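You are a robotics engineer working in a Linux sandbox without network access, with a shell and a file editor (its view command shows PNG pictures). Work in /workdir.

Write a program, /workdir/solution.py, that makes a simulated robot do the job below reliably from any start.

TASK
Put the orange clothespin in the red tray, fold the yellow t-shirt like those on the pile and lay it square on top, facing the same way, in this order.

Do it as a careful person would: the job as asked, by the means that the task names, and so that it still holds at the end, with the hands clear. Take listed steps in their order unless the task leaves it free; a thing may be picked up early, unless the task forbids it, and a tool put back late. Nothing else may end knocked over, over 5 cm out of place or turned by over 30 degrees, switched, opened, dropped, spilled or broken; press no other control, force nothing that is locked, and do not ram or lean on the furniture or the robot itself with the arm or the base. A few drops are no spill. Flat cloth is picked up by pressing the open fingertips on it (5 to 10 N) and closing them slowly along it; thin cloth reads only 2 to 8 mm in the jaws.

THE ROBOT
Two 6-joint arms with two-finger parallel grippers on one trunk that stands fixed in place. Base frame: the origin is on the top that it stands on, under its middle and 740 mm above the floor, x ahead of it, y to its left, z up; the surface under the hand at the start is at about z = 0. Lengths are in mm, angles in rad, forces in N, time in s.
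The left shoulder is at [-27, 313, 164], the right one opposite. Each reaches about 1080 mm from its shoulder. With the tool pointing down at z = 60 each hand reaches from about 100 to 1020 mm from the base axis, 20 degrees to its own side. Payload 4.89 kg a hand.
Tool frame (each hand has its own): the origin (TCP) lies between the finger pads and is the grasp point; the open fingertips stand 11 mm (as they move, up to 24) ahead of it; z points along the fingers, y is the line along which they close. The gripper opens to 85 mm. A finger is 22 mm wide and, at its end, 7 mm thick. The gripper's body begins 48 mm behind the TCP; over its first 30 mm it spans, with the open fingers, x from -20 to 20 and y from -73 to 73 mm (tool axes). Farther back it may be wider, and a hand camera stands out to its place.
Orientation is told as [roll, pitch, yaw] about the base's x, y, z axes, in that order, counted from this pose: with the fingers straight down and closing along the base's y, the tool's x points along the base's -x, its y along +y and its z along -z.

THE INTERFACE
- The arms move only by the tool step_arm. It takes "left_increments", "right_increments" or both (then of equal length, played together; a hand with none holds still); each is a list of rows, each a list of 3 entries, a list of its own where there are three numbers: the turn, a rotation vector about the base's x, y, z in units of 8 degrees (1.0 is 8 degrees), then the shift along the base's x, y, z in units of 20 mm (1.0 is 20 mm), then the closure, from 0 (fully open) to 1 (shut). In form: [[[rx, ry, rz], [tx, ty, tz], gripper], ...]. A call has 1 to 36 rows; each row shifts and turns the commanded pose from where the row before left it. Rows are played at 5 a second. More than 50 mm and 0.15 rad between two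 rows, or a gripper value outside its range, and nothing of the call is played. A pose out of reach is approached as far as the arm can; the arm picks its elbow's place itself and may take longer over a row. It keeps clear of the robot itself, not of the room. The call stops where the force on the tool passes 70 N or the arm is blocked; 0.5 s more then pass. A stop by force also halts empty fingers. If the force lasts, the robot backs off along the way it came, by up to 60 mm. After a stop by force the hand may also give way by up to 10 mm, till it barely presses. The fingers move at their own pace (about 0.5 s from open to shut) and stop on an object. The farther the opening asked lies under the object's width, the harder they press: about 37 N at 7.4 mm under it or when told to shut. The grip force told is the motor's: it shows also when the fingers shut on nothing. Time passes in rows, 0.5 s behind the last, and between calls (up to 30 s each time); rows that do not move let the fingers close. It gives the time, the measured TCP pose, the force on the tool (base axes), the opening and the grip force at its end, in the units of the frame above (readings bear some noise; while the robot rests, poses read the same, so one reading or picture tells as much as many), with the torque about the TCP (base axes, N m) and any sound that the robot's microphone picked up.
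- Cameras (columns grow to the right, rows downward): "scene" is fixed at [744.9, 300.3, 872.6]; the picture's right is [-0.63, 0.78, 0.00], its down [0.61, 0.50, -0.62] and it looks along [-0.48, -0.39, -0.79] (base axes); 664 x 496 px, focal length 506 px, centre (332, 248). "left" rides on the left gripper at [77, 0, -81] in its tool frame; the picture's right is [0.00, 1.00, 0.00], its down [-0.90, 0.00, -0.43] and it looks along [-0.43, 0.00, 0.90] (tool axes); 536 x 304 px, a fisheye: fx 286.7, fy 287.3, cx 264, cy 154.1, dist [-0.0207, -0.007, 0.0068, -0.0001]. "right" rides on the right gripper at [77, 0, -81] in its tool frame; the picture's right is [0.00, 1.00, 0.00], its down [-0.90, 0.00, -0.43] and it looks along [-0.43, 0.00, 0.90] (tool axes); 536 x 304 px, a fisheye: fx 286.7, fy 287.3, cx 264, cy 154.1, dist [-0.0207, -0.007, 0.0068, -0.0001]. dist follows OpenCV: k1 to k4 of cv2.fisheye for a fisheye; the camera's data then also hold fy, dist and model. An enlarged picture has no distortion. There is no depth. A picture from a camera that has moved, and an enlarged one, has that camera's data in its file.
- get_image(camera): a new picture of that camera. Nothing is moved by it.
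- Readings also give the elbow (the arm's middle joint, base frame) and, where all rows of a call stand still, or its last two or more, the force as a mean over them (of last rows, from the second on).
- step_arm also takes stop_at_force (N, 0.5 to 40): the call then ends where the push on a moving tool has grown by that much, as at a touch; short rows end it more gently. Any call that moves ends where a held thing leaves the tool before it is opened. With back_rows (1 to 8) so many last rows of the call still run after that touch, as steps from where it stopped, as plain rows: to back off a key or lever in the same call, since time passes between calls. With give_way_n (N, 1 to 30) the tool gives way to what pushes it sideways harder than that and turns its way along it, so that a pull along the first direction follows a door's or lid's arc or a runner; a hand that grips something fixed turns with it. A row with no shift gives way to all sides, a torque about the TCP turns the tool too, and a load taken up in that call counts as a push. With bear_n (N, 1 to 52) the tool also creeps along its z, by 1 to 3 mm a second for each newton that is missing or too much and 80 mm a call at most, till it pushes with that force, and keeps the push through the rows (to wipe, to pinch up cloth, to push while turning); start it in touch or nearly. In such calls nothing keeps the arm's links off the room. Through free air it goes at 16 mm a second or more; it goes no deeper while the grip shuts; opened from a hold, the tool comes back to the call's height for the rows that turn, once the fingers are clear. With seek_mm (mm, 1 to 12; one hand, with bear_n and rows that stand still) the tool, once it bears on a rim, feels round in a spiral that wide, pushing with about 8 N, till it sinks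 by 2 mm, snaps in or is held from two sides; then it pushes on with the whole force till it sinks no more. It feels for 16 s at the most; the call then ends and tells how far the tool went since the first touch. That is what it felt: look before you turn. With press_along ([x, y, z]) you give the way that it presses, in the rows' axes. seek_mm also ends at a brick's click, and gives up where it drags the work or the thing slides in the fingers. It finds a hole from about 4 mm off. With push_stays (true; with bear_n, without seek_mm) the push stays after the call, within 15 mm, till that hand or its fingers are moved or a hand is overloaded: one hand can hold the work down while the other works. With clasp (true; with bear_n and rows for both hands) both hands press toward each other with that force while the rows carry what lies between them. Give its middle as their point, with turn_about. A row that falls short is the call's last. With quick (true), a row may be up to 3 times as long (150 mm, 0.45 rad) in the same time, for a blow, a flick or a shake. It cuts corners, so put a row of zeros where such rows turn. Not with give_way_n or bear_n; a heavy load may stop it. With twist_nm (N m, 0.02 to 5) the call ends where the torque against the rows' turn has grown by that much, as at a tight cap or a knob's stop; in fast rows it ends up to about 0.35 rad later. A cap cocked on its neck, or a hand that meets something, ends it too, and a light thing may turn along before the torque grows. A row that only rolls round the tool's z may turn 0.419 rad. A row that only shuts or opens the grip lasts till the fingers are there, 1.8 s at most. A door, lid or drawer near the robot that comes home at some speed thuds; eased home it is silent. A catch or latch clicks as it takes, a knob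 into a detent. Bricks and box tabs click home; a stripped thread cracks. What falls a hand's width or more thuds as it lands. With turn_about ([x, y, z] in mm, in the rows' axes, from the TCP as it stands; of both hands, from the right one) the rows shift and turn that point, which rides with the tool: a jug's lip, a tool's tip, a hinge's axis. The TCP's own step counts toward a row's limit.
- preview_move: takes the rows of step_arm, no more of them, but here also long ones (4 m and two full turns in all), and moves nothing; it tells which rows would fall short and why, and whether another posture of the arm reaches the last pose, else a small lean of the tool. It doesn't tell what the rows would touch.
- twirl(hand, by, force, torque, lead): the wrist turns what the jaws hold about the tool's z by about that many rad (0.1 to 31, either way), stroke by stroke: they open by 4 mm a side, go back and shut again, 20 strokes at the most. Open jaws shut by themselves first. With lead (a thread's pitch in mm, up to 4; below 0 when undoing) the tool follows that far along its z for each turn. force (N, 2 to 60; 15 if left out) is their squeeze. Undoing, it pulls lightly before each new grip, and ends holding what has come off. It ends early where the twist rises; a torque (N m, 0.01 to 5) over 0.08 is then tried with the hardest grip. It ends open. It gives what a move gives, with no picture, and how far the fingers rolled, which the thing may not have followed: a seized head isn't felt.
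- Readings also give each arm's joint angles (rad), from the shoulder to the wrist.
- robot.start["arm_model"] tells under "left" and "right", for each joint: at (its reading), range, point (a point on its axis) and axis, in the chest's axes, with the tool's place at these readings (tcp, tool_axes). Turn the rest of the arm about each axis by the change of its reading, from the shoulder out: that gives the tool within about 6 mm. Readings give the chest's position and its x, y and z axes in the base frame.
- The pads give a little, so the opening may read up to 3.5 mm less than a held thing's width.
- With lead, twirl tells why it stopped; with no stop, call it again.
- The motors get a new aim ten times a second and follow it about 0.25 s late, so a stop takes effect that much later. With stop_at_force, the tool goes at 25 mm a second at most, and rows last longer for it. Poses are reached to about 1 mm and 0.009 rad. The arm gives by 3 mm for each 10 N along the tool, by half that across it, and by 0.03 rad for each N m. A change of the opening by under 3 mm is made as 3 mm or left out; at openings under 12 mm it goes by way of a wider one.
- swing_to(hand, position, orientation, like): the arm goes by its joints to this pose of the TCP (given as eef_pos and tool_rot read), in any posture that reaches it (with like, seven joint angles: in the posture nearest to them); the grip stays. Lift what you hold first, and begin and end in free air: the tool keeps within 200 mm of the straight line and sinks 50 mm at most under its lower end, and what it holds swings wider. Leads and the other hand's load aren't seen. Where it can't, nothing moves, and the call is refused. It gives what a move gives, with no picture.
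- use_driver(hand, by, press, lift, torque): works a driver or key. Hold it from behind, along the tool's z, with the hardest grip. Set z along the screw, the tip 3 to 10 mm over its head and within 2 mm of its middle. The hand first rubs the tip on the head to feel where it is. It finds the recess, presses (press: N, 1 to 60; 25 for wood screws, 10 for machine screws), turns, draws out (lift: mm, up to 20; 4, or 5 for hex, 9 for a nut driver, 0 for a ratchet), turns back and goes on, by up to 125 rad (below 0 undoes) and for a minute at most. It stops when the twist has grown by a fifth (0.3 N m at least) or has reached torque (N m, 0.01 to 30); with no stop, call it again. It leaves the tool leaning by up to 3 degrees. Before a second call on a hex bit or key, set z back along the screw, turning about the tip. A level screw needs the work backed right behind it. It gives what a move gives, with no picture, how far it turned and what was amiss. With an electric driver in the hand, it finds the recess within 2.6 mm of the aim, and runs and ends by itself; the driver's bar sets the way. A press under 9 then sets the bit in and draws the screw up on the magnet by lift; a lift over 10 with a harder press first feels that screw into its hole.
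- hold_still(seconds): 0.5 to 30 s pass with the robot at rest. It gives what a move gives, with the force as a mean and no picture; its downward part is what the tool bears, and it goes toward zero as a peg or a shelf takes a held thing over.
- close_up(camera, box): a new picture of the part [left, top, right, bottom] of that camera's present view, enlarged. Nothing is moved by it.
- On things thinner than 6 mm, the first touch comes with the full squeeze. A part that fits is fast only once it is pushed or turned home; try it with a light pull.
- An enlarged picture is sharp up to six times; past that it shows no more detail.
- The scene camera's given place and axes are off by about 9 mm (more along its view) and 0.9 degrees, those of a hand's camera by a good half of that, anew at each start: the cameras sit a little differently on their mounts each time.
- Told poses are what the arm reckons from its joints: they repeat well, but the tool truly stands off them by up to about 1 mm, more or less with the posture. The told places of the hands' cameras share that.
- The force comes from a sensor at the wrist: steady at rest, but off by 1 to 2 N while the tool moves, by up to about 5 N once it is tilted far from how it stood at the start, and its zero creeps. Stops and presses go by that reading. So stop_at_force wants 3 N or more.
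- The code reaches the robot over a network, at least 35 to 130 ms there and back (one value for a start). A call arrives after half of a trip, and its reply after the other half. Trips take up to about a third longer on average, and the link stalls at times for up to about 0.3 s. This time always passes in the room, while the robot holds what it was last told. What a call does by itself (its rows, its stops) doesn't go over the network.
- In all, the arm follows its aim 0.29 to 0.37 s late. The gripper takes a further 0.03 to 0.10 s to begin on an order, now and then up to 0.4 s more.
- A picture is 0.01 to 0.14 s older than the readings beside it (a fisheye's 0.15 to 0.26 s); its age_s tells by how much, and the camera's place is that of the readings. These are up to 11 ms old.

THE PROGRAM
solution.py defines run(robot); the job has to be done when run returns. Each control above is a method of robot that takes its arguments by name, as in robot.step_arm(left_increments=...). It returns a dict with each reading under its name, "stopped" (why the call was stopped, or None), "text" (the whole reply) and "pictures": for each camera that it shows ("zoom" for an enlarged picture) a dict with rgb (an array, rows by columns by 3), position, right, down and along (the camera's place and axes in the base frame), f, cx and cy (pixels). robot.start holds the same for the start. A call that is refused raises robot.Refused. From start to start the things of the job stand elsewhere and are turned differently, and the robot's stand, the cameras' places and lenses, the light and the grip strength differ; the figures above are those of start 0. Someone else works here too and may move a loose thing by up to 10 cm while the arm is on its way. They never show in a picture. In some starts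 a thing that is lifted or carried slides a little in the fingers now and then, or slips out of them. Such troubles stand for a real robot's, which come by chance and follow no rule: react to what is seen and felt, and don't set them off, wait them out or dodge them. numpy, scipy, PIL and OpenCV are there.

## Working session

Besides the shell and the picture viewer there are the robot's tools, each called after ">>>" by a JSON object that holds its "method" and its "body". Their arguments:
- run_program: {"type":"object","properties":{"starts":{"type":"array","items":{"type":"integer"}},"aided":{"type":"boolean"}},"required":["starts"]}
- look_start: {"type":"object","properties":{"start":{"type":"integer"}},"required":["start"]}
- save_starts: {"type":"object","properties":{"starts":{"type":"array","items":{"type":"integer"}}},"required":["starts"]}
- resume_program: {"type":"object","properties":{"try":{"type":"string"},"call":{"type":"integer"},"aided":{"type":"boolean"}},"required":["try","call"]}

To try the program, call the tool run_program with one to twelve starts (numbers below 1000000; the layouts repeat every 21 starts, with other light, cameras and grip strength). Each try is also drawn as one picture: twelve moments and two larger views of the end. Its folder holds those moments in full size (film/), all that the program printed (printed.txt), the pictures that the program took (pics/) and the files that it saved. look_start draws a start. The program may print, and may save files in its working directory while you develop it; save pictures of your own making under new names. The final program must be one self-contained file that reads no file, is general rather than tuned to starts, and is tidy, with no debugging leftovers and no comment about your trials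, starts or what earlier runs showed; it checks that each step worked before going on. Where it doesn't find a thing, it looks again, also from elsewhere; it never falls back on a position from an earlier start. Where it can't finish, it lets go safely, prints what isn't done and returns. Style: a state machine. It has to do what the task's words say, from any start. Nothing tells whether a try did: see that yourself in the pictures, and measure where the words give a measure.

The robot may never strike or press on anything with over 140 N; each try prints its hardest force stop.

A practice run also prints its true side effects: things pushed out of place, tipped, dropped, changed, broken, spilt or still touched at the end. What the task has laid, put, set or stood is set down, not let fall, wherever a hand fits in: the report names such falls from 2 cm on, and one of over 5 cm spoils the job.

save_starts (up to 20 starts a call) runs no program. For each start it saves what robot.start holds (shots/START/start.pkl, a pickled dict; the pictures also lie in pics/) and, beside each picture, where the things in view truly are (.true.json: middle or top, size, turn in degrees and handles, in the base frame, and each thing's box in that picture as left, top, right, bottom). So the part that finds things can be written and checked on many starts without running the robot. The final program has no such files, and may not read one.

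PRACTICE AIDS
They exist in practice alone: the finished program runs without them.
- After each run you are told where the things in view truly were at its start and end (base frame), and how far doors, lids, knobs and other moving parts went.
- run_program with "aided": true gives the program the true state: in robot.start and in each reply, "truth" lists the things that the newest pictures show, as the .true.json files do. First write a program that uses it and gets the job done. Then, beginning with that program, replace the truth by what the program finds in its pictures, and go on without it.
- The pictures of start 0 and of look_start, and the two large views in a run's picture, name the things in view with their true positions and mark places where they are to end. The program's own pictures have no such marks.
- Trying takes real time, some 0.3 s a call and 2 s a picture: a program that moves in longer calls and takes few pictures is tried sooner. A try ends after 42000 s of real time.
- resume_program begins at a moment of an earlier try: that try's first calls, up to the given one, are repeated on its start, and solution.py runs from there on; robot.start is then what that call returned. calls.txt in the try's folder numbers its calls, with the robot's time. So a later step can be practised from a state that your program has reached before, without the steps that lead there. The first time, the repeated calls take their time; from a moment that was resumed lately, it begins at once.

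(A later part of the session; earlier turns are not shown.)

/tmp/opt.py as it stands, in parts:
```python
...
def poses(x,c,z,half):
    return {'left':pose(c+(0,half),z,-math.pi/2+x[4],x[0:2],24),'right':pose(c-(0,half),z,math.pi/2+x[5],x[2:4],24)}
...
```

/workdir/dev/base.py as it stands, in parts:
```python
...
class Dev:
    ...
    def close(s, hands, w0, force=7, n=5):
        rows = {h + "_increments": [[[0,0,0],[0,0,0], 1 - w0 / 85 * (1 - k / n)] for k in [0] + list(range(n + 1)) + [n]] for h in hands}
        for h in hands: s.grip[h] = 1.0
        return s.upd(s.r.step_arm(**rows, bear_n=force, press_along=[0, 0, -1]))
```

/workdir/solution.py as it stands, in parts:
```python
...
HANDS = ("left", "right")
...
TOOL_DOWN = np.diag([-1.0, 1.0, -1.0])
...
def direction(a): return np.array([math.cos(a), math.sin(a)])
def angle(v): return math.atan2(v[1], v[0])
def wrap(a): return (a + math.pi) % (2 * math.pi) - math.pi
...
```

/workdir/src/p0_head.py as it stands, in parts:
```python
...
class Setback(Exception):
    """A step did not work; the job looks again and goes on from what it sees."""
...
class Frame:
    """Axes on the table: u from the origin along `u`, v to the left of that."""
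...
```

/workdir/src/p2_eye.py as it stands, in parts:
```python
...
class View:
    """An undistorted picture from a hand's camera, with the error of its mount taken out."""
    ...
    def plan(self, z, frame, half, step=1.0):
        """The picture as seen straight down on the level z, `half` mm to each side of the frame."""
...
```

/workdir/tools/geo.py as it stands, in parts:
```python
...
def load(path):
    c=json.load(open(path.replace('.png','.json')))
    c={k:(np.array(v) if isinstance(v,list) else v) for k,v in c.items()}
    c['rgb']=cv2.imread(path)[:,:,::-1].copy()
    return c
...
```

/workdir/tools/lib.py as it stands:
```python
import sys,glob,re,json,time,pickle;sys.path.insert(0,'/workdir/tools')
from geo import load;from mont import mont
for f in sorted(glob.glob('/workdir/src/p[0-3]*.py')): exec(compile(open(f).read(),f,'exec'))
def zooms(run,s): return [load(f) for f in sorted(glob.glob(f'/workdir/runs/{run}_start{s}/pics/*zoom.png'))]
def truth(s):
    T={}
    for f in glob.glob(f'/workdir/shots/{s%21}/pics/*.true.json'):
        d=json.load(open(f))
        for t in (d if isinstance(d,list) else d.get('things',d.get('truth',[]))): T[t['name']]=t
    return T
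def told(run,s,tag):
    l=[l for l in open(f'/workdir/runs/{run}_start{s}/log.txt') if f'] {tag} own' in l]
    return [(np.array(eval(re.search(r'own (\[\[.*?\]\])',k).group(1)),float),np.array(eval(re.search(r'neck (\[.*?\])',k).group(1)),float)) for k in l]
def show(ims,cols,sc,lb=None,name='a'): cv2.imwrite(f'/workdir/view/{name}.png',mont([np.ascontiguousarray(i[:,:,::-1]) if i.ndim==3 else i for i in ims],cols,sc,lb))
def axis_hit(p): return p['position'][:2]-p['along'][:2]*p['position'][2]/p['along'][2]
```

View /workdir/start0/pics/000_scene.png

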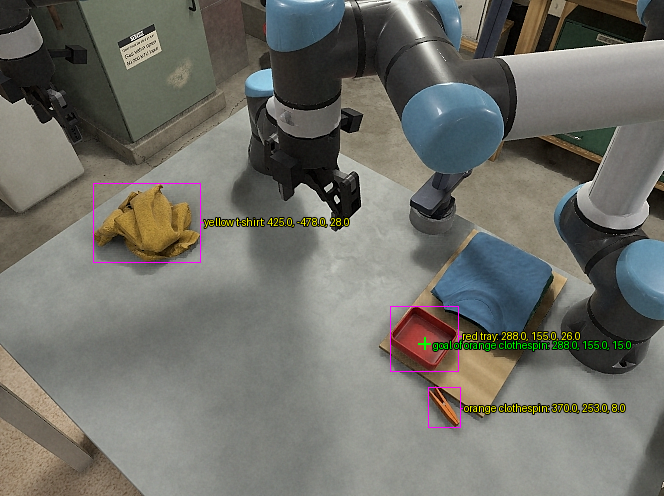

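```bash
cd /workdir; cat tools/kin.py tools/geo.py tools/mont.py tools/dry.py tools/stage.py tools/crop.py tools/last.py; ls shots/0 shots/0/pics; cat shots/0/pics/*scene.true.json
```

```text
import math,numpy as np,sys
sys.path.insert(0,'/workdir/dev')
from base2 import *
def ik(h,p):
    A=axes_of(p); tcp=tcp_of(p); z=A[:,2]; W=tcp-242*z
    d=W[:2]-BASE[h]; r=np.linalg.norm(d)
    if r<134.5: return None
    s=1 if h=='left' else -1
    hd=angle(d)+s*math.asin(134/r); f=np.array([*direction(hd),0]); lat=np.array([*(-s*perp(f)),0]); up=np.array([0,0,1.])
    a5=np.cross(lat,z); 
    if np.linalg.norm(a5)<0.15: return None
    a5=unit(a5)*np.sign(np.cross(lat,-up)@f)
    S=np.array([*BASE[h],164.]); W2=W-100*a5
    a,b=(W2-S)@f,(W2-S)@up; D=math.hypot(a,b)
    if D>816: return None
    el=math.acos(np.clip((D*D-425**2-392**2)/(2*425*392),-1,1))
    if el>2.86: return None
    q2=math.atan2(a,b)-math.atan2(392*math.sin(el),425+392*math.cos(el))
    if q2<-1.65: return None
    E=S+425*(math.sin(q2)*f+math.cos(q2)*up); W1=W2-127*lat
    cam=tcp+A@np.array([77,0,-81.])
    caps={'base':(S-164*up,S+10*up,62),'link':(S,S+145*lat,58),'upper':(S+138*lat,E+138*lat,50),'elbow':(E,E+145*lat,58),'fore':(E+7*lat,W1,42),
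     'w1':(W1-10*lat,W2,42),'w2':(W2-15*a5,W,42),'w3':(W-15*z,tcp-85*z,42),'fing':(tcp-60*z,tcp+10*z,22),'cam':(tcp-100*z,cam,24),
     'kn':(tcp-55*z-(20+p[6]*.4)*A[:,1],tcp-55*z+(20+p[6]*.4)*A[:,1],20)}
    return dict(hd=hd,q2=q2,el=el,caps=caps,D=D)
def segd(a,b):
    t=np.linspace(0,1,25)[:,None];P=a[0]+t*(a[1]-a[0]);d=b[1]-b[0]
    k=np.clip((P-b[0])@d/(d@d),0,1)[:,None]
    return np.linalg.norm(P-b[0]-k*d,axis=1).min()-a[2]-b[2]
POLE=(np.array([-25,0,0.]),np.array([-135,0,1000.]),24)
def clear(ps):
    K={h:ik(h,p) for h,p in ps.items()}
    if any(k is None for k in K.values()): return {'IK':[h for h,k in K.items() if k is None]},K
    o={}
    if len(K)==2: o['arms']=min((round(segd(a,b)),n,m) for n,a in K['left']['caps'].items() for m,b in K['right']['caps'].items())
    for h,k in K.items():
        c=k['caps']
        o[h[0]+'pole']=min((round(segd(a,POLE)) if False else round(segd(a,POLE)),n) for n,a in c.items())
        o[h[0]+'self']=min((round(segd(c[n],c[m])),n,m) for n in('w1','w2','w3','fing','cam','kn') for m in('base','link','upper')+(('fore',) if n in('cam','fing','kn') else ()))
        o[h[0]+'hd']=round(math.degrees(k['hd']));o[h[0]+'D']=round(k['D'])
    return o,K
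def cloth_clear(K,P):
    best=(999,'')
    for h,k in K.items():
        for n in('base','link','upper'):
            a,b,r=k['caps'][n];d=b-a;t=np.clip((P-a)@d/(d@d),0,1)[:,None]
            best=min(best,(round(np.linalg.norm(P-a-t*d,axis=1).min()-r),h[0]+n))
    return best
import json,cv2,numpy as np
def load(path):
    c=json.load(open(path.replace('.png','.json')))
    c={k:(np.array(v) if isinstance(v,list) else v) for k,v in c.items()}
    c['rgb']=cv2.imread(path)[:,:,::-1].copy()
    return c
def project(c,P):
    d=np.asarray(P,float)-c['position']
    x,y,z=d@c['right'],d@c['down'],d@c['along']
    if c.get('model')=='fisheye':
        r=np.hypot(x,y)+1e-9; t=np.arctan2(r,z); k=c['dist']
        td=t*(1+k[0]*t**2+k[1]*t**4+k[2]*t**6+k[3]*t**8)
        return np.stack([c['cx']+c['f']*td*x/r,c['cy']+c['fy']*td*y/r],-1)
    z=np.where(z>1,z,1e-3)
    return np.stack([c['cx']+c['f']*x/z,c['cy']+c['f']*y/z],-1)
def rect(c,x0=-150,x1=950,y0=-800,y1=750,s=2.0,z=0,grid=True):
    X,Y=np.meshgrid(np.arange(x0,x1,s),np.arange(y0,y1,s),indexing='ij')
    uv=project(c,np.stack([X,Y,np.full_like(X,z)],-1)).astype(np.float32)
    im=cv2.remap(c['rgb'],uv[...,0],uv[...,1],cv2.INTER_LINEAR)[:,:,::-1].copy()
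    if grid:
        for x in range(-200,1100,100):
            if x0<=x<x1: cv2.putText(im,str(x),(0,int((x-x0)/s)),0,0.4,(255,0,255),1)
            for y in range(-900,900,100):
                cv2.drawMarker(im,(int((y-y0)/s),int((x-x0)/s)),(255,0,255),0,5)
        for y in range(-900,900,100): cv2.putText(im,str(y),(int((y-y0)/s),10),0,0.35,(255,0,255),1)
    return im
def ray(c,u,v):
    x=(u-c['cx'])/c['f'];y=(v-c['cy'])/c.get('fy',c['f'])
    if c.get('model')=='fisheye':
        td=np.hypot(x,y);t=td;k=c['dist']
        for _ in range(8): t=td/(1+k[0]*t**2+k[1]*t**4+k[2]*t**6+k[3]*t**8)
        d=np.sin(t)*(x*c['right']+y*c['down'])/td+np.cos(t)*c['along']
    else: d=x*c['right']+y*c['down']+c['along']
    return d/np.linalg.norm(d)
def tri(obs):
    A=np.zeros((3,3));b=np.zeros(3)
    for c,u,v in obs:
        d=ray(c,u,v);M=np.eye(3)-np.outer(d,d);A+=M;b+=M@c['position']
    return np.linalg.solve(A,b)
import sys,cv2,numpy as np
def mont(ims,cols,scale=1.0,labels=None):
    h=max(i.shape[0] for i in ims);w=max(i.shape[1] for i in ims)
    rows=(len(ims)+cols-1)//cols
    out=np.zeros((rows*h,cols*w,3),np.uint8)
    for k,i in enumerate(ims):
        i=i.copy()
        if i.ndim==2: i=cv2.cvtColor(i,cv2.COLOR_GRAY2BGR)
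        if labels: cv2.putText(i,str(labels[k]),(5,22),0,0.7,(255,0,255),2)
        out[k//cols*h:k//cols*h+i.shape[0],k%cols*w:k%cols*w+i.shape[1]]=i
    if scale!=1: out=cv2.resize(out,None,fx=scale,fy=scale,interpolation=cv2.INTER_AREA)
    return out
if __name__=='__main__':
    out,cols,scale=sys.argv[1],int(sys.argv[2]),float(sys.argv[3])
    fs=sys.argv[4:]
    cv2.imwrite(out,mont([cv2.imread(f) for f in fs],cols,scale,[f.replace('/pics','').replace('.png','')[-22:] for f in fs]))
"""dry run of an aided experiment with ideal truth: prints the tightest clearances per move"""
import sys,os;sys.path.insert(0,'/workdir/tools')
import kin,numpy as np,math,pickle
src=open('/workdir/solution.py').read();G={};exec(src,G)
os.chdir('/tmp')
class R: pass
def dry(c,board,verbose=False):
    A=G['Arms'];r=R();r.start=pickle.load(open('/workdir/shots/0/start.pkl','rb'));st={'n':0}
    T=board[0]+635;H=np.array([T-155,60. if T>720 else 150.]);u=kin.direction(.785);v=kin.perp(u);nk=H-390*u
    flat=lambda e:[[*(nk+410*u+e*v),0],[*(nk+410*u-e*v),0],[*(nk+90*u+235*v),0],[*(nk+90*u-235*v),0]]
    def take(s,rr):
        if not s.truth: s.truth={'yellow t-shirt':dict(centre=[*c,0],neck=[c[0]+83,c[1]-58,0]),'red tray':dict(centre=[board[0]+130,160,0]),'laundry board':dict(centre=[*board,0]),'folded blue t-shirt':dict(centre=[board[0]-55,board[1],0],yaw=-90)}
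    def tell(s,tag=''):
        y=dict(own_corners=[[400,-38,0],[400,-362,0],[350,0,0],[350,-400,0]] if tag=='S1' else [[*(nk+20*u),0]]*4 if tag=='half' else flat(162),top_z=0,neck=[*nk,0],lies_open=1,corners=flat(162));s.truth['yellow t-shirt']=y;return y
    def move(s,paths,step=48.,**kw):
        paths={h:[v] if isinstance(v,np.ndarray) else list(v) for h,v in paths.items()}
        n=len(next(iter(s.rows(paths,step,kw.get('quick')).values())));st['n']+=n*0.2+0.6;worst={}
        for k in range(len(next(iter(paths.values())))):
            a=dict(s.at);b={**a,**{h:v[k] for h,v in paths.items()}}
            for t in (.25,.5,.75,1):
                ps={h:a[h]+(b[h]-a[h])*t for h in a};o,K=kin.clear(ps)
                if 'IK' in o: worst['IK']=(-1,o['IK'],[kin.I(ps[h][:3]) for h in o['IK']]);continue
                for h in ps: o[h[0]+'j6']=(round(175-abs(math.degrees(ps[h][3]-K[h]['hd']))),);o[h[0]+'D']=(816-o[h[0]+'D'],)
                for kk,vv in o.items():
                    if 'hd' not in kk and vv[0]<15 and (kk not in worst or vv<worst[kk]): worst[kk]=vv
            s.at=b
        fr=sys._getframe(1)
        while fr.f_code.co_name!='run': fr=fr.f_back
        if worst: print('  line',fr.f_lineno-src[:src.index('KEYS')].count('\n'),worst)
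    A.take=take;A.tell=tell;A.move=move;A.pic=lambda s,*a:s.last.update(pictures={'zoom':0});A.state=lambda *a:None
    G['yellow_points']=lambda c,z:nk+(np.random.rand(9000,2)*({2:(440,440),5:(440,180),15:(220,180)}[z])-(0,{2:220}.get(z,90)))@np.array([u,v]);G['log']=lambda *a:None
    G['run'](r);print('  sim time',round(st['n']))
if __name__=='__main__':
    for c,b in (((505,-483),(160,205)),((496,-462),(156,181)),((513,-473),(141,213)),((496,-509),(160,205)),((334,-436),(35,215))):
        print(c,b);dry(c,b)
"""stage.py run kind index out [scale] [cols]: montage of the index-th picture of that kind over all starts of a run"""
import sys,glob,cv2,re
sys.path.insert(0,'/workdir/tools')
from mont import mont
run,kind,idx,out=sys.argv[1:5]; sc=float(sys.argv[5]) if len(sys.argv)>5 else 0.85; cols=int(sys.argv[6]) if len(sys.argv)>6 else 4
order=[1,3,5,9,11,17,13,10,0,4,2,16]
ds=sorted(glob.glob(f'/workdir/runs/{run}_start*'),key=lambda d:(lambda s:order.index(s) if s in order else 100+s)(int(d.split('start')[1])))
ims=[];lb=[]
for d in ds:
    fs=sorted(glob.glob(f'{d}/pics/*{kind}.png'))
    for i in idx.split(','):
        try: ims.append(cv2.imread(fs[int(i)]));lb.append(d.split('start')[1])
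        except IndexError: pass
cv2.imwrite('/workdir/view/'+out+'.png',mont(ims,cols,sc,lb))
"""crop.py run idx[,idx] x0 y0 x1 y1 scale cols [kind]: cropped montage, stage-major"""
import sys,glob,cv2
sys.path.insert(0,'/workdir/tools')
from mont import mont
run,idx=sys.argv[1:3]; x0,y0,x1,y1=map(int,sys.argv[3:7]); sc=float(sys.argv[7]); cols=int(sys.argv[8]); kind=sys.argv[9] if len(sys.argv)>9 else 'zoom'
order=[1,3,5,9,11,17,13,10,0,4,2,16]
ds=sorted(glob.glob(f'/workdir/runs/{run}_start*'),key=lambda d:(lambda s:order.index(s) if s in order else 100+s)(int(d.split('start')[1])))
ims=[];lb=[]
for k in idx.split(','):
    for d in ds:
        fs=sorted(glob.glob(f'{d}/pics/*{kind}.png'))
        try: ims.append(cv2.imread(fs[int(k)])[y0:y1,x0:x1])
        except IndexError: continue
        lb.append(d.split('start')[1])
cv2.imwrite('/workdir/view/a.png',mont(ims,cols,sc,lb))
"""last.py rundir out [scale] [cols] [n]: montage of the last n pictures of a run folder"""
import sys,glob,cv2
sys.path.insert(0,'/workdir/tools')
from mont import mont
d,out=sys.argv[1:3]; sc=float(sys.argv[3]) if len(sys.argv)>3 else .7; cols=int(sys.argv[4]) if len(sys.argv)>4 else 4; n=int(sys.argv[5]) if len(sys.argv)>5 else 8
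fs=sorted(glob.glob(f'/workdir/runs/{d}/pics/*.png'))[-n:]
cv2.imwrite('/workdir/view/'+out+'.png',mont([cv2.imread(f) for f in fs],cols,sc,[f.split('/')[-1][:-4] for f in fs]))
shots/0:
pics
start.pkl

shots/0/pics:
000_left.json
000_left.png
000_left.true.json
000_right.json
000_right.png
000_right.true.json
000_scene.json
000_scene.png
000_scene.true.json
{"time_s": 0.0, "things": [{"name": "orange clothespin", "centre": [370.0, 253.0, 8.0], "size": [16.0, 72.0, 16.0], "yaw": 159.0, "tilt": 0, "foot_top_z": [0.0, 16.0], "box": [428, 387, 460, 427]}, {"name": "red tray inside", "top": [288.0, 155.0, 15.0], "size": [90.0, 80.0], "yaw": -90.0}, {"name": "yellow t-shirt", "centre": [425.0, -478.0, 28.0], "corners": [[367.0, -574.0, 11.0], [513.0, -569.0, 7.0], [468.0, -389.0, 38.0], [371.0, -371.0, 13.0]], "top_z": 73.0, "own_corners": [[374.0, -437.0, 2.0], [365.0, -528.0, 2.0], [383.0, -566.0, 1.0], [416.0, -385.0, 1.0]], "lies_open": 0.2, "neck": [508.0, -536.0, 2.0], "box": [93, 183, 200, 262]}, {"name": "red tray", "centre": [288.0, 155.0, 26.0], "size": [100.0, 90.0, 30.0], "yaw": -90.0, "tilt": 0, "foot_top_z": [11.0, 41.0], "box": [390, 306, 458, 371]}]}
```

```bash
cd /workdir; cat > /tmp/l.py <<'E'
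exec(open('/workdir/tools/lib.py').read())
for s in range(21):
    T=truth(s); st=pickle.load(open(f'/workdir/shots/{s}/start.pkl','rb'))
    g=lambda n,k='centre': (np.array(T[n][k]).astype(int).tolist(), T[n].get('yaw'),T[n].get('tilt')) if n in T else None
    print(s,'pin',g('orange clothespin'),'tray',g('red tray'),'board',g('laundry board'),'pile',g('folded blue t-shirt'),'heap',g('yellow t-shirt')[0] if g('yellow t-shirt') else None,'L',np.round(st['left_eef_pos']).astype(int).tolist(),'R',np.round(st['right_eef_pos']).astype(int).tolist(),[n for n in T if n not in('orange clothespin','red tray','laundry board','folded blue t-shirt','yellow t-shirt','red tray inside')])
E
python3 /tmp/l.py
```

```text
0 pin ([370, 253, 8], 159.0, 0) tray ([288, 155, 26], -90.0, 0) board None pile None heap [425, -478, 28] L [388, -19, 356] R [486, -520, 310] []
1 pin ([332, 258, 19], -35.0, 0) tray ([286, 151, 26], -89.0, 0) board None pile None heap [505, -483, 28] L [474, -17, 293] R [578, -565, 319] []
2 pin ([293, 303, 19], -105.0, 0) tray None board None pile None heap [445, -511, 28] L [452, 447, 305] R [436, -443, 276] ['canning lid', 'empty can', 'new apple sauce jar', 'new plum jam jar', 'jar sealer pump']
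3 pin ([280, 365, 8], 152.0, 0) tray None board None pile None heap [496, -462, 28] L [494, 501, 372] R [486, -364, 288] ['canning lid', 'empty can', 'new apple sauce jar', 'new plum jam jar']
4 pin ([188, 341, 8], 80.0, 0) tray None board None pile None heap [334, -436, 28] L [451, 547, 414] R [529, -474, 345] ['canning lid', 'empty can', 'new apple sauce jar', 'new plum jam jar']
5 pin ([294, 262, 19], -108.0, 0) tray ([288, 155, 26], -90.0, 0) board None pile None heap [513, -473, 28] L [475, 14, 300] R [496, -568, 356] []
6 pin ([181, 339, 17], -129.0, 20) tray None board None pile None heap [284, -415, 28] L [613, 71, 270] R [477, -401, 292] []
7 pin ([239, 264, 19], 37.0, 0) tray None board None pile None heap [397, -485, 28] L [559, -47, 311] R [550, -565, 302] []
8 pin ([302, 359, 8], 45.0, 0) tray ([288, 155, 26], -90.0, 0) board None pile None heap [457, -446, 28] L [448, 495, 260] R [543, -443, 345] ['canning lid', 'new apple sauce jar', 'new plum jam jar', 'empty can', 'jar sealer']
9 pin ([353, 222, 8], -176.0, 0) tray ([282, 125, 26], -93.0, 0) board None pile None heap [496, -509, 28] L [561, -6, 303] R [492, -424, 367] []
10 pin ([345, 330, 15], 147.0, 14) tray ([333, 203, 26], 14.0, 0) board None pile None heap [461, -454, 28] L [475, 13, 271] R [517, -437, 333] []
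11 pin ([283, 317, 15], -129.0, 19) tray ([309, 174, 26], 175.0, 0) board None pile None heap [493, -485, 28] L [560, 36, 350] R [540, -559, 284] []
12 pin ([344, 267, 17], 110.0, 16) tray ([280, 145, 26], -90.0, 0) board None pile None heap [413, -454, 28] L [475, -12, 263] R [523, -466, 317] []
13 pin ([257, 260, 19], 172.0, 0) tray ([369, 240, 22], 62.0, 7) board None pile None heap [474, -429, 28] L [552, 100, 291] R [440, -411, 281] []
14 pin ([317, 343, 7], -173.0, 90) tray ([315, 192, 26], 2.0, 0) board None pile None heap [438, -468, 28] L [437, 504, 321] R [653, -282, 272] ['canning lid', 'new apple sauce jar', 'new plum jam jar', 'empty can', 'jar sealer']
15 pin ([273, 387, 8], -73.0, 0) tray None board None pile None heap [437, -390, 28] L [515, 690, 366] R [653, -281, 272] ['canning lid', 'empty can', 'new apple sauce jar', 'new plum jam jar']
16 pin ([276, 321, 15], 161.0, 11) tray ([283, 139, 26], -94.0, 0) board None pile None heap [480, -428, 28] L [559, 46, 324] R [576, -453, 367] []
17 pin ([301, 363, 8], -174.0, 0) tray None board None pile None heap [502, -462, 28] L [564, 574, 270] R [485, -470, 366] ['empty can', 'canning lid', 'new apple sauce jar', 'new plum jam jar']
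18 pin ([326, 321, 15], -46.0, 13) tray None board None pile None heap [431, -464, 28] L [572, 561, 260] R [581, -542, 267] ['empty can', 'canning lid', 'new apple sauce jar', 'new plum jam jar']
19 pin ([340, 323, 8], -137.0, 0) tray ([263, 141, 26], -98.0, 0) board None pile None heap [458, -550, 28] L [386, -34, 339] R [492, -499, 327] []
20 pin ([270, 338, 16], 43.0, 15) tray ([328, 223, 26], 81.0, 0) board None pile None heap [448, -484, 28] L [551, 107, 265] R [514, -454, 326] []
```

```bash
cd /workdir; cat > /tmp/l2.py <<'E'
exec(open('/workdir/tools/lib.py').read())
ims=[];lb=[]
for s in [0,1,2,3,4,5,9,10,11,13,16,17]:
    z=zooms('007',s)
    if len(z)<9: continue
    ims.append(View(z[0],np.zeros(6)).plan(10,Frame(np.array([250.,200]),AHEAD),300,1.3).rgb);lb.append(s)
show(ims,4,0.85,lb)
E
rm -f view/a.png; python3 /tmp/l2.py; sed -n 1,30p dev/e5.py | cut -c1-260
```

```text
KEYS = {(505,-483):0, (496,-462):1, (513,-473):2, (496,-509):3, (493,-485):4, (502,-462):5, (474,-429):6, (461,-454):7, (425,-478):8, (334,-436):9, (445,-511):10, (480,-428):11}
BOX = [114, 4, 414, 304]
def pinch(a, grips, n=4, press=2.0):
    """grips: hand -> (open pose, shut pose), both at touch height"""
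    a.move({h: [moved(g[0], z=40), moved(g[0], z=12), moved(g[0], z=3), moved(g[0], z=-press), moved(g[0], z=-press)] for h, g in grips.items()}, step=40); a.state(" down")
    a.move({h: [moved(g[0] + (g[1] - g[0]) * k / n, z=-press + 0.3 * (k % 2)) for k in range(1, n + 1)] + [moved(g[1], z=-press + 0.4)] for h, g in grips.items()}); a.state(" shut")
def edge_grip(h, inner, out, w, yaw, lean=(0, 0), z=1.0, still=1.0):
    return (on_top(pose(inner + out * w / 2, 0, yaw, lean, w), z), on_top(pose(inner + out * w / 2 * (1 - still), 0, yaw, lean, 0), z))
def survey(a, at, height, yaw, tilt=0.15):
    a.go({"left": [moved(a.at["left"], (0, 20), 90), pose((480, 380), 300, 0, w=85)], "right": [moved(a.at["right"], z=90), view_pose(at, height, yaw, tilt)]})
    return a.pic("right", BOX)
def seq(*ps): return {h: [p[h] for p in ps] for h in HANDS}
def run(robot):
    a = Arms(robot)
    y = a.truth["yellow t-shirt"]; c = np.array(y["centre"])[:2]; nk = np.array(y["neck"])[:2] - c
    V = min(KEYS.items(), key=lambda kv: np.hypot(*(c - kv[0])))[1]; HF, G, LAY = V % 2, V // 2 % 3, V // 6; log("variant", V, "half", HF, "grip", G, "lay", LAY)
    a.go({"left": [moved(a.at["left"], z=60), view_pose((300, 220), 560, 0)], "right": [moved(a.at["right"], z=60), view_pose((430, -330), 560, 0)]})
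    for h in HANDS: a.pic(h)
    lp = np.array(a.truth["red tray"]["centre"])[:2]; lp[0] = max(lp[0], 290)
    for ly, ry, hh, tilt in ((0, 0, 450, 0), (1.4, 1.5, 340, 0.44), (-0.3, -0.2, 320, 0.1), (-1.6, -1.6, 340, 0.44)):
        a.go({"left": view_pose(lp, hh, ly, tilt), "right": view_pose(c, hh, ry, tilt)})
        for h in HANDS: a.pic(h, BOX)
    board = np.array(a.truth["laundry board"]["centre"])[:2]; T = board[0] + 635
    pile_view = view_pose(board - (55, 0), 470, -math.pi)
    a.go({"left": [view_pose((230, 200), 470, -2.3), pile_view], "right": [view_pose(c, 300, -1.6)] * 2}); a.pic("left", BOX); a.pic("right", BOX)
    pile = a.truth["folded blue t-shirt"]; log(board, pile)
    a.go({"left": [view_pose((230, 200), 470, -2.3), pose((400, -50), 300, -1.57, w=62)]})
    dl = angle(nk) - math.atan2(-58, 83); ex = direction(dl); ey = perp(ex)
    A = c - 33 * ex - 98 * ey; B = c - 28 * ex + 100 * ey
    g = {"right": pose(A, 0, dl - 1.57, -0.2 * ey, 62), "left": pose(B, 0, dl - 1.57, 0.35 * ey, 62)}
```

View /workdir/view/a.png

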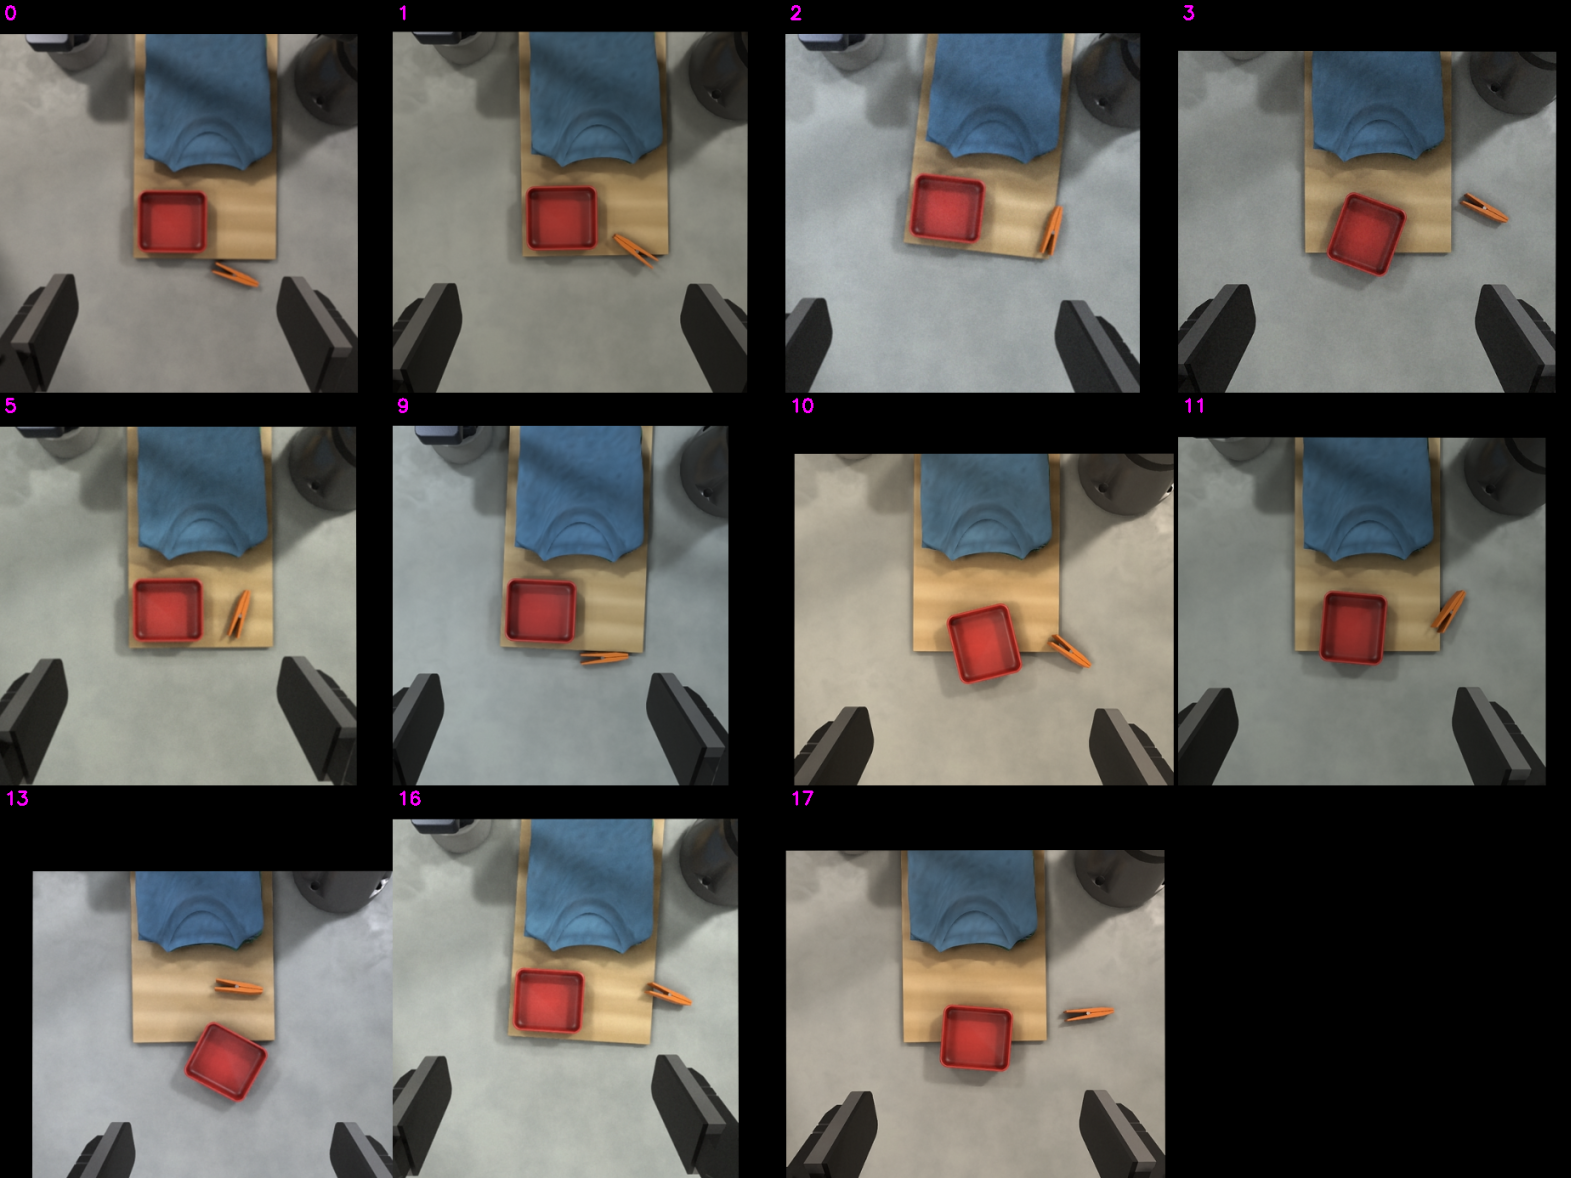

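```bash
cd /workdir; grep -l preview dev/*.py; grep -h -i "short\|reach" runs/*/log.txt runs/*/printed.txt | cut -c1-330 | sort | uniq | head -24; head -c 1500 runs/012_start0/calls.txt; ls runs/012_start0 runs/012_start0/pics | head -40
```

```text
dev/e2.py
[1104] SHORT right 35 0.03 [745, -42, 53] ['right hand out of reach, approached as far as the arm can: row 4 (row 4: joint 3 at its end (1 is at the shoulder); short by 26.0 mm and 0.0 rad)']
[1105] SHORT left 322 0.98 [480, 380, 330] ['right hand out of reach, approached as far as the arm can: row 1 (row 1: joint 3 at its end (1 is at the shoulder); short by 11.0 mm and 0.0 rad)']
[1105] SHORT right 482 0.98 [559, -101, 504] ['right hand out of reach, approached as far as the arm can: row 1 (row 1: joint 3 at its end (1 is at the shoulder); short by 11.0 mm and 0.0 rad)']
[1109] SHORT left 12 0.0 [497, 143, 161] []
[1109] SHORT right 12 0.0 [236, -35, 161] []
[1150] SHORT left 24 0.01 [532, 169, 53] ['right hand out of reach, approached as far as the arm can: row 3 (row 3: joint 3 at its end (1 is at the shoulder); short by 9.0 mm and 0.0 rad)']
[1150] SHORT right 40 0.02 [748, -47, 53] ['right hand out of reach, approached as far as the arm can: row 3 (row 3: joint 3 at its end (1 is at the shoulder); short by 9.0 mm and 0.0 rad)']
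[1153] SHORT left 338 0.6 [480, 380, 330] ['right hand out of reach, approached as far as the arm can: row 1 (row 1: joint 3 at its end (1 is at the shoulder); short by 11.0 mm and 0.0 rad)']
[1153] SHORT right 487 1.72 [558, -101, 504] ['right hand out of reach, approached as far as the arm can: row 1 (row 1: joint 3 at its end (1 is at the shoulder); short by 11.0 mm and 0.0 rad)']
[1159] SHORT left 13 0.01 [501, 140, 161] []
[1159] SHORT right 12 0.01 [247, -40, 161] []
[13] SHORT left 71 0.09 [282, -346, 132] ['left hand out of reach, approached as far as the arm can: row 4 (row 4: the arm would meet the other arm; short by 71.0 mm and 0.087 rad)']
[573] SHORT left 23 0.01 [534, 167, 53] ['right hand out of reach, approached as far as the arm can: row 3 (row 3: joint 3 at its end (1 is at the shoulder); short by 4.0 mm and 0.0 rad)']
[573] SHORT right 36 0.03 [746, -45, 53] ['right hand out of reach, approached as far as the arm can: row 3 (row 3: joint 3 at its end (1 is at the shoulder); short by 4.0 mm and 0.0 rad)']
[574] SHORT left 339 0.98 [480, 380, 330] ['right hand out of reach, approached as far as the arm can: row 1 (row 1: joint 3 at its end (1 is at the shoulder); short by 11.0 mm and 0.0 rad)']
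[574] SHORT right 485 0.98 [558, -101, 504] ['right hand out of reach, approached as far as the arm can: row 1 (row 1: joint 3 at its end (1 is at the shoulder); short by 11.0 mm and 0.0 rad)']
[578] SHORT left 12 0.0 [500, 148, 161] []
[578] SHORT right 13 0.0 [236, -25, 161] []
[665] SHORT left 24 0.0 [541, 162, 53] ['right hand out of reach, approached as far as the arm can: row 3 (row 3: joint 3 at its end (1 is at the shoulder); short by 5.0 mm and 0.0 rad)']
[665] SHORT right 38 0.03 [742, -39, 53] ['right hand out of reach, approached as far as the arm can: row 3 (row 3: joint 3 at its end (1 is at the shoulder); short by 5.0 mm and 0.0 rad)']
[668] SHORT left 343 0.6 [480, 380, 330] ['right hand out of reach, approached as far as the arm can: row 1 (row 1: joint 3 at its end (1 is at the shoulder); short by 11.0 mm and 0.0 rad)']
[668] SHORT right 485 1.72 [559, -101, 504] ['right hand out of reach, approached as far as the arm can: row 1 (row 1: joint 3 at its end (1 is at the shoulder); short by 11.0 mm and 0.0 rad)']
[674] SHORT right 13 0.01 [247, -33, 161] []
[690] SHORT left 12 0.0 [507, 137, -1] []
1 2.1 s step_arm
2 2.2 s get_image
3 2.2 s get_image
4 5.8 s step_arm
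5 5.8 s close_up
6 5.9 s close_up
7 8.6 s step_arm
8 10.8 s step_arm
9 15.0 s step_arm
10 18.5 s step_arm
11 22.4 s step_arm
12 24.0 s step_arm
13 26.7 s step_arm
14 26.7 s close_up
15 29.3 s step_arm
16 32.4 s step_arm
17 35.8 s step_arm
18 35.8 s get_image
19 38.6 s step_arm
20 43.1 s step_arm
21 44.7 s step_arm
22 47.4 s step_arm
23 47.5 s close_up
24 49.8 s step_arm
25 53.1 s step_arm
26 55.9 s step_arm
27 57.4 s step_arm
28 59.8 s step_arm
29 59.8 s close_up
30 62.4 s step_arm
31 65.7 s step_arm
32 68.4 s step_arm
33 70.0 s step_arm
34 72.5 s step_arm
35 72.5 s close_up
36 75.1 s step_arm
37 78.2 s step_arm
38 81.8 s step_arm
39 83.1 s step_arm
40 85.8 s step_arm
41 85.9 s close_up
42 88.6 s step_arm
43 92.2 s step_arm
44 94.8 s step_arm
45 99.3 s step_arm
46 99.3 s get_image
47 103.0 s step_arm
48 103.1 s get_image
49 105.6 s step_arm
50 108.2 s step_arm
51 110.1 s step_arm
52 110.2 s close_up
53 110.2 s close_up
54 110.2 s get_image
runs/012_start0:
calls.txt
film
film.png
log.txt
pics
printed.txt
solution.py

runs/012_start0/pics:
000_left.json
000_left.png
000_right.json
000_right.png
000_scene.json
000_scene.png
002_left.json
002_left.png
003_right.json
003_right.png
006_zoom.json
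006_zoom.png
007_zoom.json
007_zoom.png
017_zoom.json
017_zoom.png
023_scene.json
023_scene.png
029_zoom.json
029_zoom.png
037_zoom.json
037_zoom.png
045_zoom.json
045_zoom.png
053_zoom.json
053_zoom.png
060_scene.json
060_scene.png
062_scene.json
062_scene.png
```

```bash
cd /workdir; rm -f view/a.png; python3 tools/crop.py 012 2 0 0 536 536 0.72 4
```

```text
(no output)
```

View /workdir/view/a.png

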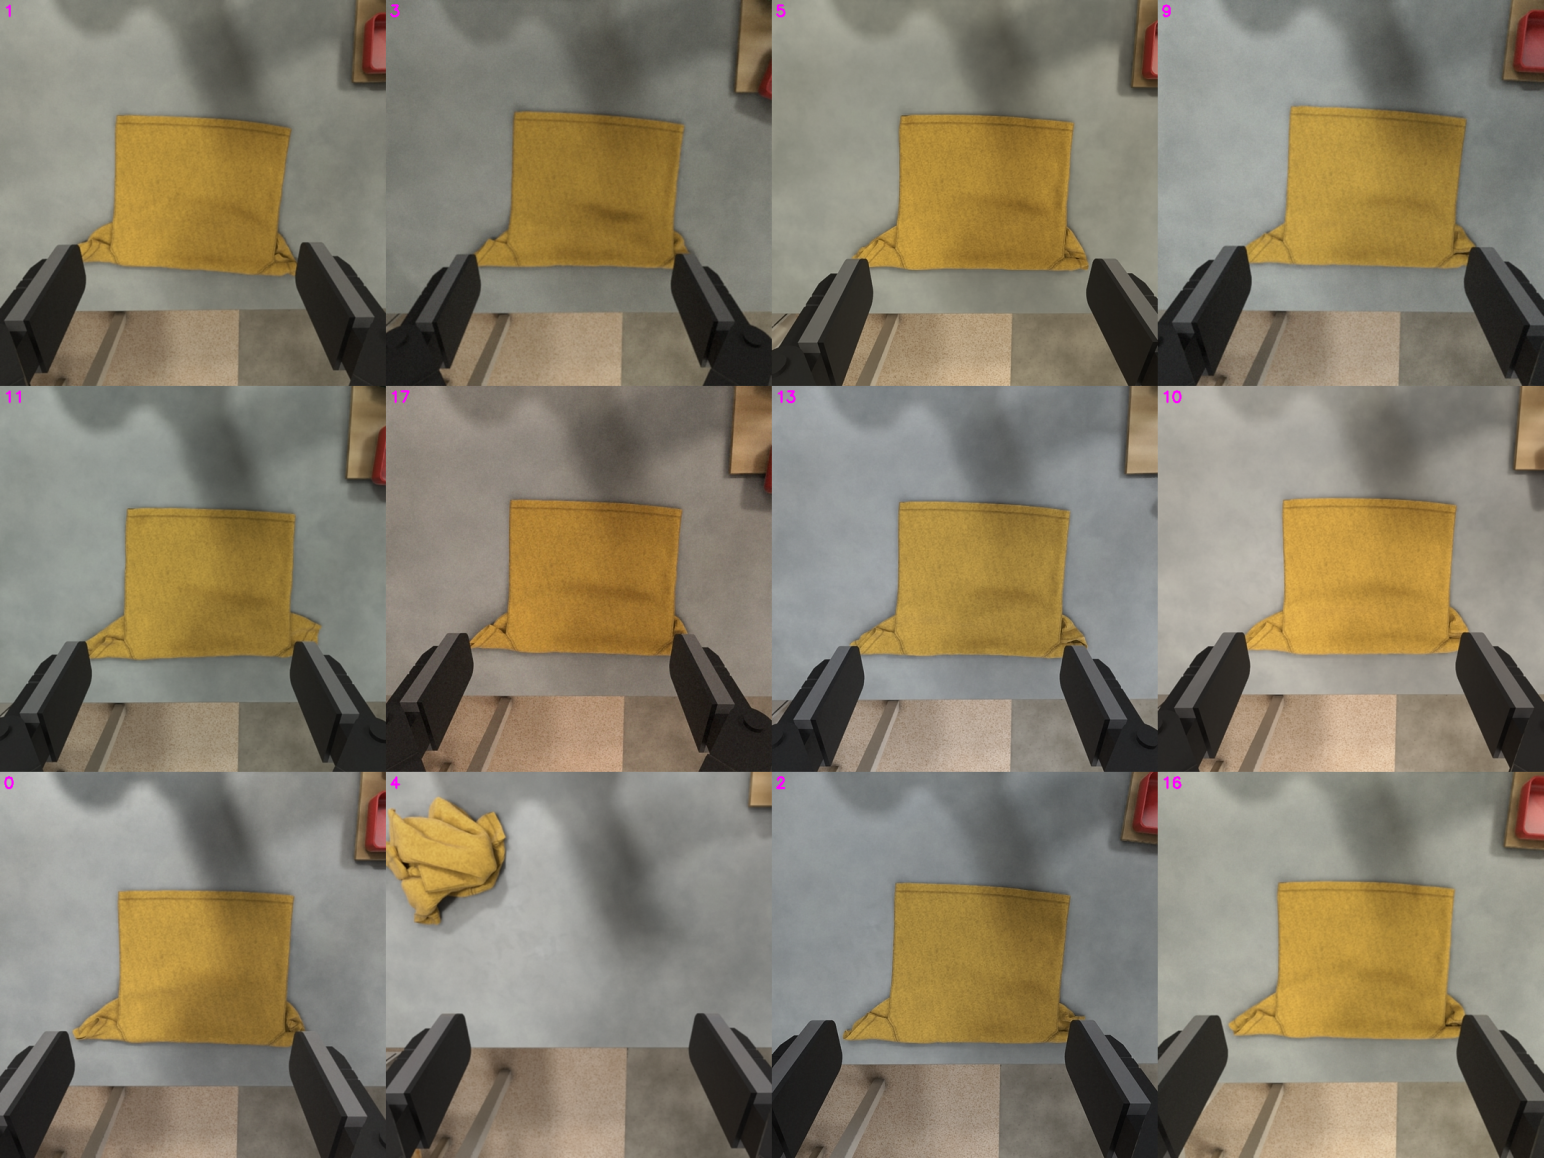

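```bash
cd /workdir; cat > src/p1_arms.py <<'E'
# ---------------------------------------------------------------- poses of a hand

def pose(xy, z, yaw, lean=(0.0, 0.0), width=0.0):
    """The point between the fingertips, the yaw, the lean (towards where the wrist is shifted)
    and the opening. Poses are interpolated as plain vectors."""
    return np.array([xy[0], xy[1], z, yaw, lean[0], lean[1], width], float)


def moved(p, xy=(0.0, 0.0), z=0.0, width=None):
    return pose(p[:2] + xy, p[2] + z, p[3], p[4:6], p[6] if width is None else width)


def turn_of(p):
    return Rotation.from_rotvec([-p[5], p[4], 0]) * Rotation.from_rotvec([0, 0, p[3]])


def axes_of(p):
    return turn_of(p).as_matrix() @ TOOL_DOWN


def tips_ahead(width):
    """How far the fingertips stand ahead of the TCP: they swing on links as they close."""
    return 24 - 57.15 * (0.9947 - math.sqrt(1 - (width / 114.3 - 0.103) ** 2))


def tcp_of(p):
    return p[:3] - tips_ahead(p[6]) * axes_of(p)[:, 2]


def resting(p, z):
    """The pose, at the height where the lowest corner of a fingertip is at z."""
    slope = np.abs(axes_of(p)[2])
    return moved(p, z=z - p[2] + 11 * slope[0] + (p[6] / 2 + 7) * slope[1])


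def heading(hand, xy):
    """The way the arm points with its wrist over xy; the wrist turns half a turn either way of it."""
    way = np.asarray(xy)[:2] - SHOULDER[hand]
    return angle(way) + SIDE[hand] * math.asin(min(1.0, 133 / np.linalg.norm(way)))


def yaw_closing(hand, xy, closing):
    """Of the two yaws that close the fingers along this line, the one nearer the arm's heading."""
    middle = heading(hand, xy)
    return middle + wrap(2 * (angle(closing) - math.pi / 2 - middle)) / 2


def view_pose(target, height, yaw=0.0, tilt=0.0):
    """The open hand with its camera aimed at the target, `tilt` off the vertical."""
    p = pose((0, 0), 0, yaw, (CAMERA_PITCH - tilt) * direction(yaw), 85)
    eye = np.asarray(target)[:2] - height * math.tan(tilt) * direction(yaw)
    p[:3] = [*eye, height] - axes_of(p) @ (CAMERA_ON_TOOL - [0, 0, tips_ahead(85)])
    return p


def pinch_path(inner, outward, width, yaw, thickness):
    """Poses that close the jaws over an edge: one finger stays on the cloth at `inner`, the other
    slides in along the table from `width` farther out."""
    path = []
    for opening in np.linspace(width, 0, math.ceil(width / 9.5) + 1):
        pitch = min(0.4, math.asin(thickness / max(opening, 12)))
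        middle = inner + outward * (0.12 * (width - opening) + opening / 2 * math.cos(pitch))
        path.append(resting(pose(middle, 0, yaw, pitch * outward, opening), -2.0))
    return path


def both(make):
    """{hand: make(hand, side)}, where side is 1 for the left hand and -1 for the right."""
    return {hand: make(hand, SIDE[hand]) for hand in HANDS}


def in_turn(*stations):
    """Paths of both hands through these pairs of poses."""
    return both(lambda hand, _: [station[hand] for station in stations])


# ---------------------------------------------------------------- the arms

class Arms:
    """Moves the hands along paths ({hand: [poses]}) and keeps track of where they were sent."""

    def __init__(self, robot):
        self.robot, self.readings = robot, dict(robot.start)
        self.at = both(lambda hand, _: self.measured(hand, min(85.0, self.opening(hand))))

    def opening(self, hand):
        return self.readings[hand + "_grip_width"]

    def measured(self, hand, width):
        turn = Rotation.from_euler("xyz", self.readings[hand + "_tool_rot"])
        up = turn.apply([0, 0, 1])
        lean = up[:2] / np.sinc(math.acos(min(1.0, up[2])) / math.pi)
        yaw = (Rotation.from_rotvec([lean[1], -lean[0], 0]) * turn).as_rotvec()[2]
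        joints = self.readings[hand + "_joint angles"]
        unwound = SIDE[hand] * (joints[6] - joints[0])
        p = pose((0, 0), 0, unwound + wrap(yaw - unwound), lean, width)
        p[:3] = self.readings[hand + "_eef_pos"] + tips_ahead(width) * axes_of(p)[:, 2]
        return p

    def rows(self, paths, step, turn):
        """Rows of at most `step` mm and `turn` rad, equally many for each hand."""
        def row(a, b):
            return [((turn_of(b) * turn_of(a).inv()).as_rotvec() / math.radians(8)).tolist(),
                    ((tcp_of(b) - tcp_of(a)) / 20).tolist(), float(np.clip(1 - b[6] / 85, 0, 1))]

        def size(r):
            return max(np.linalg.norm(r[0]) * math.radians(8) / turn, np.linalg.norm(r[1]) * 20 / step)

        rows = {hand: [] for hand in paths}
        for leg in zip(*[zip([self.at[hand]] + path, path) for hand, path in paths.items()]):
            count, excess = 0, 1.1
            while excess > 1:
                count = max(count + 1, math.ceil(count * excess))
                stations = [np.linspace(a, b, count + 1) for a, b in leg]
                parts = [[row(a, b) for a, b in zip(s, s[1:])] for s in stations]
                excess = max(size(r) for part in parts for r in part)
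            for hand, part in zip(paths, parts):
                rows[hand] += part
        return rows

    def play(self, paths, step, turn, **options):
        """Plays the paths; returns why they were cut short, or None."""
        rows, trouble = self.rows(paths, step, turn), None
        for first in range(0, len(next(iter(rows.values()))), 36):
            part = {hand + "_increments": rows[hand][first:first + 36] for hand in paths}
            reply = self.robot.step_arm(**part, **options)
            self.readings.update(reply)
            trouble = reply["stopped"] or ("out of reach" if "out of reach" in reply["text"] else None)
            if trouble:
                break
        for hand, path in paths.items():
            self.at[hand] = self.measured(hand, path[-1][6]) if trouble else path[-1]
        return trouble

    def move(self, paths, step=48.0):
        trouble = self.play(paths, step, 0.145)
        if trouble:
            raise Setback(f"a move was cut short ({trouble})")

    def travel(self, paths):
        """A fast move through free air that ends at rest."""
        trouble = self.play({hand: path + [path[-1]] * 3 for hand, path in paths.items()}, 95, 0.3, quick=True)
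        for hand in paths:
            self.at[hand] = self.measured(hand, self.at[hand][6])
        if trouble:
            raise Setback(f"a move was cut short ({trouble})")

    def touch(self, hand, depth):
        """Lowers the hand gently till it meets something; tells whether it did."""
        return self.play({hand: [moved(self.at[hand], z=-depth)]}, 2.0, 0.145, stop_at_force=4) is not None

    def preview(self, paths):
        rows = self.rows(paths, 400, 1.0)
        return self.robot.preview_move(**{hand + "_increments": rows[hand] for hand in paths})

    def picture(self, hand, half=150):
        reply = self.robot.close_up(camera=hand, box=[264 - half, 154 - half, 264 + half, 154 + half])
        self.readings.update(reply)
        return reply["pictures"]["zoom"]


E
cat > dev/dbg.py <<'E'
import time
T0 = time.time()
def log(*a):
    with open("log.txt", "a") as f: print(f"[{time.time()-T0:.0f}]", *a, file=f)
def I(a): return np.round(np.array(a, float)).astype(int).tolist()
E
cat > dev/t1.py <<'E'
def run(robot):
    a = Arms(robot)
    a.travel({"left": [moved(a.at["left"], z=60), view_pose((260, 220), 520)], "right": [moved(a.at["right"], z=60), view_pose((520, -420), 560)]})
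    for h in HANDS: a.picture(h)
    for p in ({"left": [pose((400, 200), 100, 0)]}, {"left": [pose((400, 200), 100, 0), pose((120, 380), 100, 0)]}, {"right": [pose((400, 0), 300, 1.57), pose((-90, 60), 100, 1.57)]}, {"right": [pose((1400, 0), 300, 1.57)]}):
        t = time.time(); r = a.preview(p); log(time.time() - t, {k: v for k, v in r.items() if k != "pictures"})
E
cat src/p0*.py src/p1*.py dev/dbg.py dev/t1.py > solution.py; python3 -c "exec(open('solution.py').read())"
```

```text
(no output)
```

>>> {"method": "run_program", "body": {"starts": [4]}}

```text
start 4: the program ran to its end; ended at 3 s after 7 calls; force stops 0; side effects: none; picture: runs/014_start4/film.png
truly, at the start (base frame, mm): orange clothespin middle [188.0, 341.0, 8.0], turned 80.0 degrees; red tray inside top [218.0, 191.0, 15.0], turned 100.0 degrees; yellow t-shirt middle [334.0, -436.0, 28.0], its own corners (two of the hem, then the upper outer ends) [[274.0, -409.0, 2.0], [289.0, -500.0, 2.0], [315.0, -531.0, 1.0], [303.0, -348.0, 1.0]], the middle of its top edge [429.0, -472.0, 2.0], 21% lying open; canning lid middle [380.0, 680.0, 211.0], turned -10.0 degrees; empty can middle [465.0, 670.0, 161.0], turned 10.0 degrees; empty can middle [540.0, 670.0, 161.0], turned -30.0 degrees; canning lid middle [280.0, 680.0, 211.0], turned -10.0 degrees; new apple sauce jar middle [380.0, 680.0, 157.0], turned -10.0 degrees; new plum jam jar middle [280.0, 680.0, 157.0], turned -10.0 degrees; empty can middle [540.0, 755.0, 161.0], turned 50.0 degrees
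truly, at the end (base frame, mm): orange clothespin middle [188.0, 341.0, 8.0], turned 80.0 degrees; red tray inside top [218.0, 191.0, 15.0], turned 100.0 degrees; yellow t-shirt middle [334.0, -436.0, 28.0], its own corners (two of the hem, then the upper outer ends) [[274.0, -409.0, 2.0], [289.0, -500.0, 2.0], [315.0, -531.0, 1.0], [303.0, -348.0, 1.0]], the middle of its top edge [429.0, -472.0, 2.0], 21% lying open; red tray middle [218.0, 191.0, 26.0], turned 100.0 degrees
```

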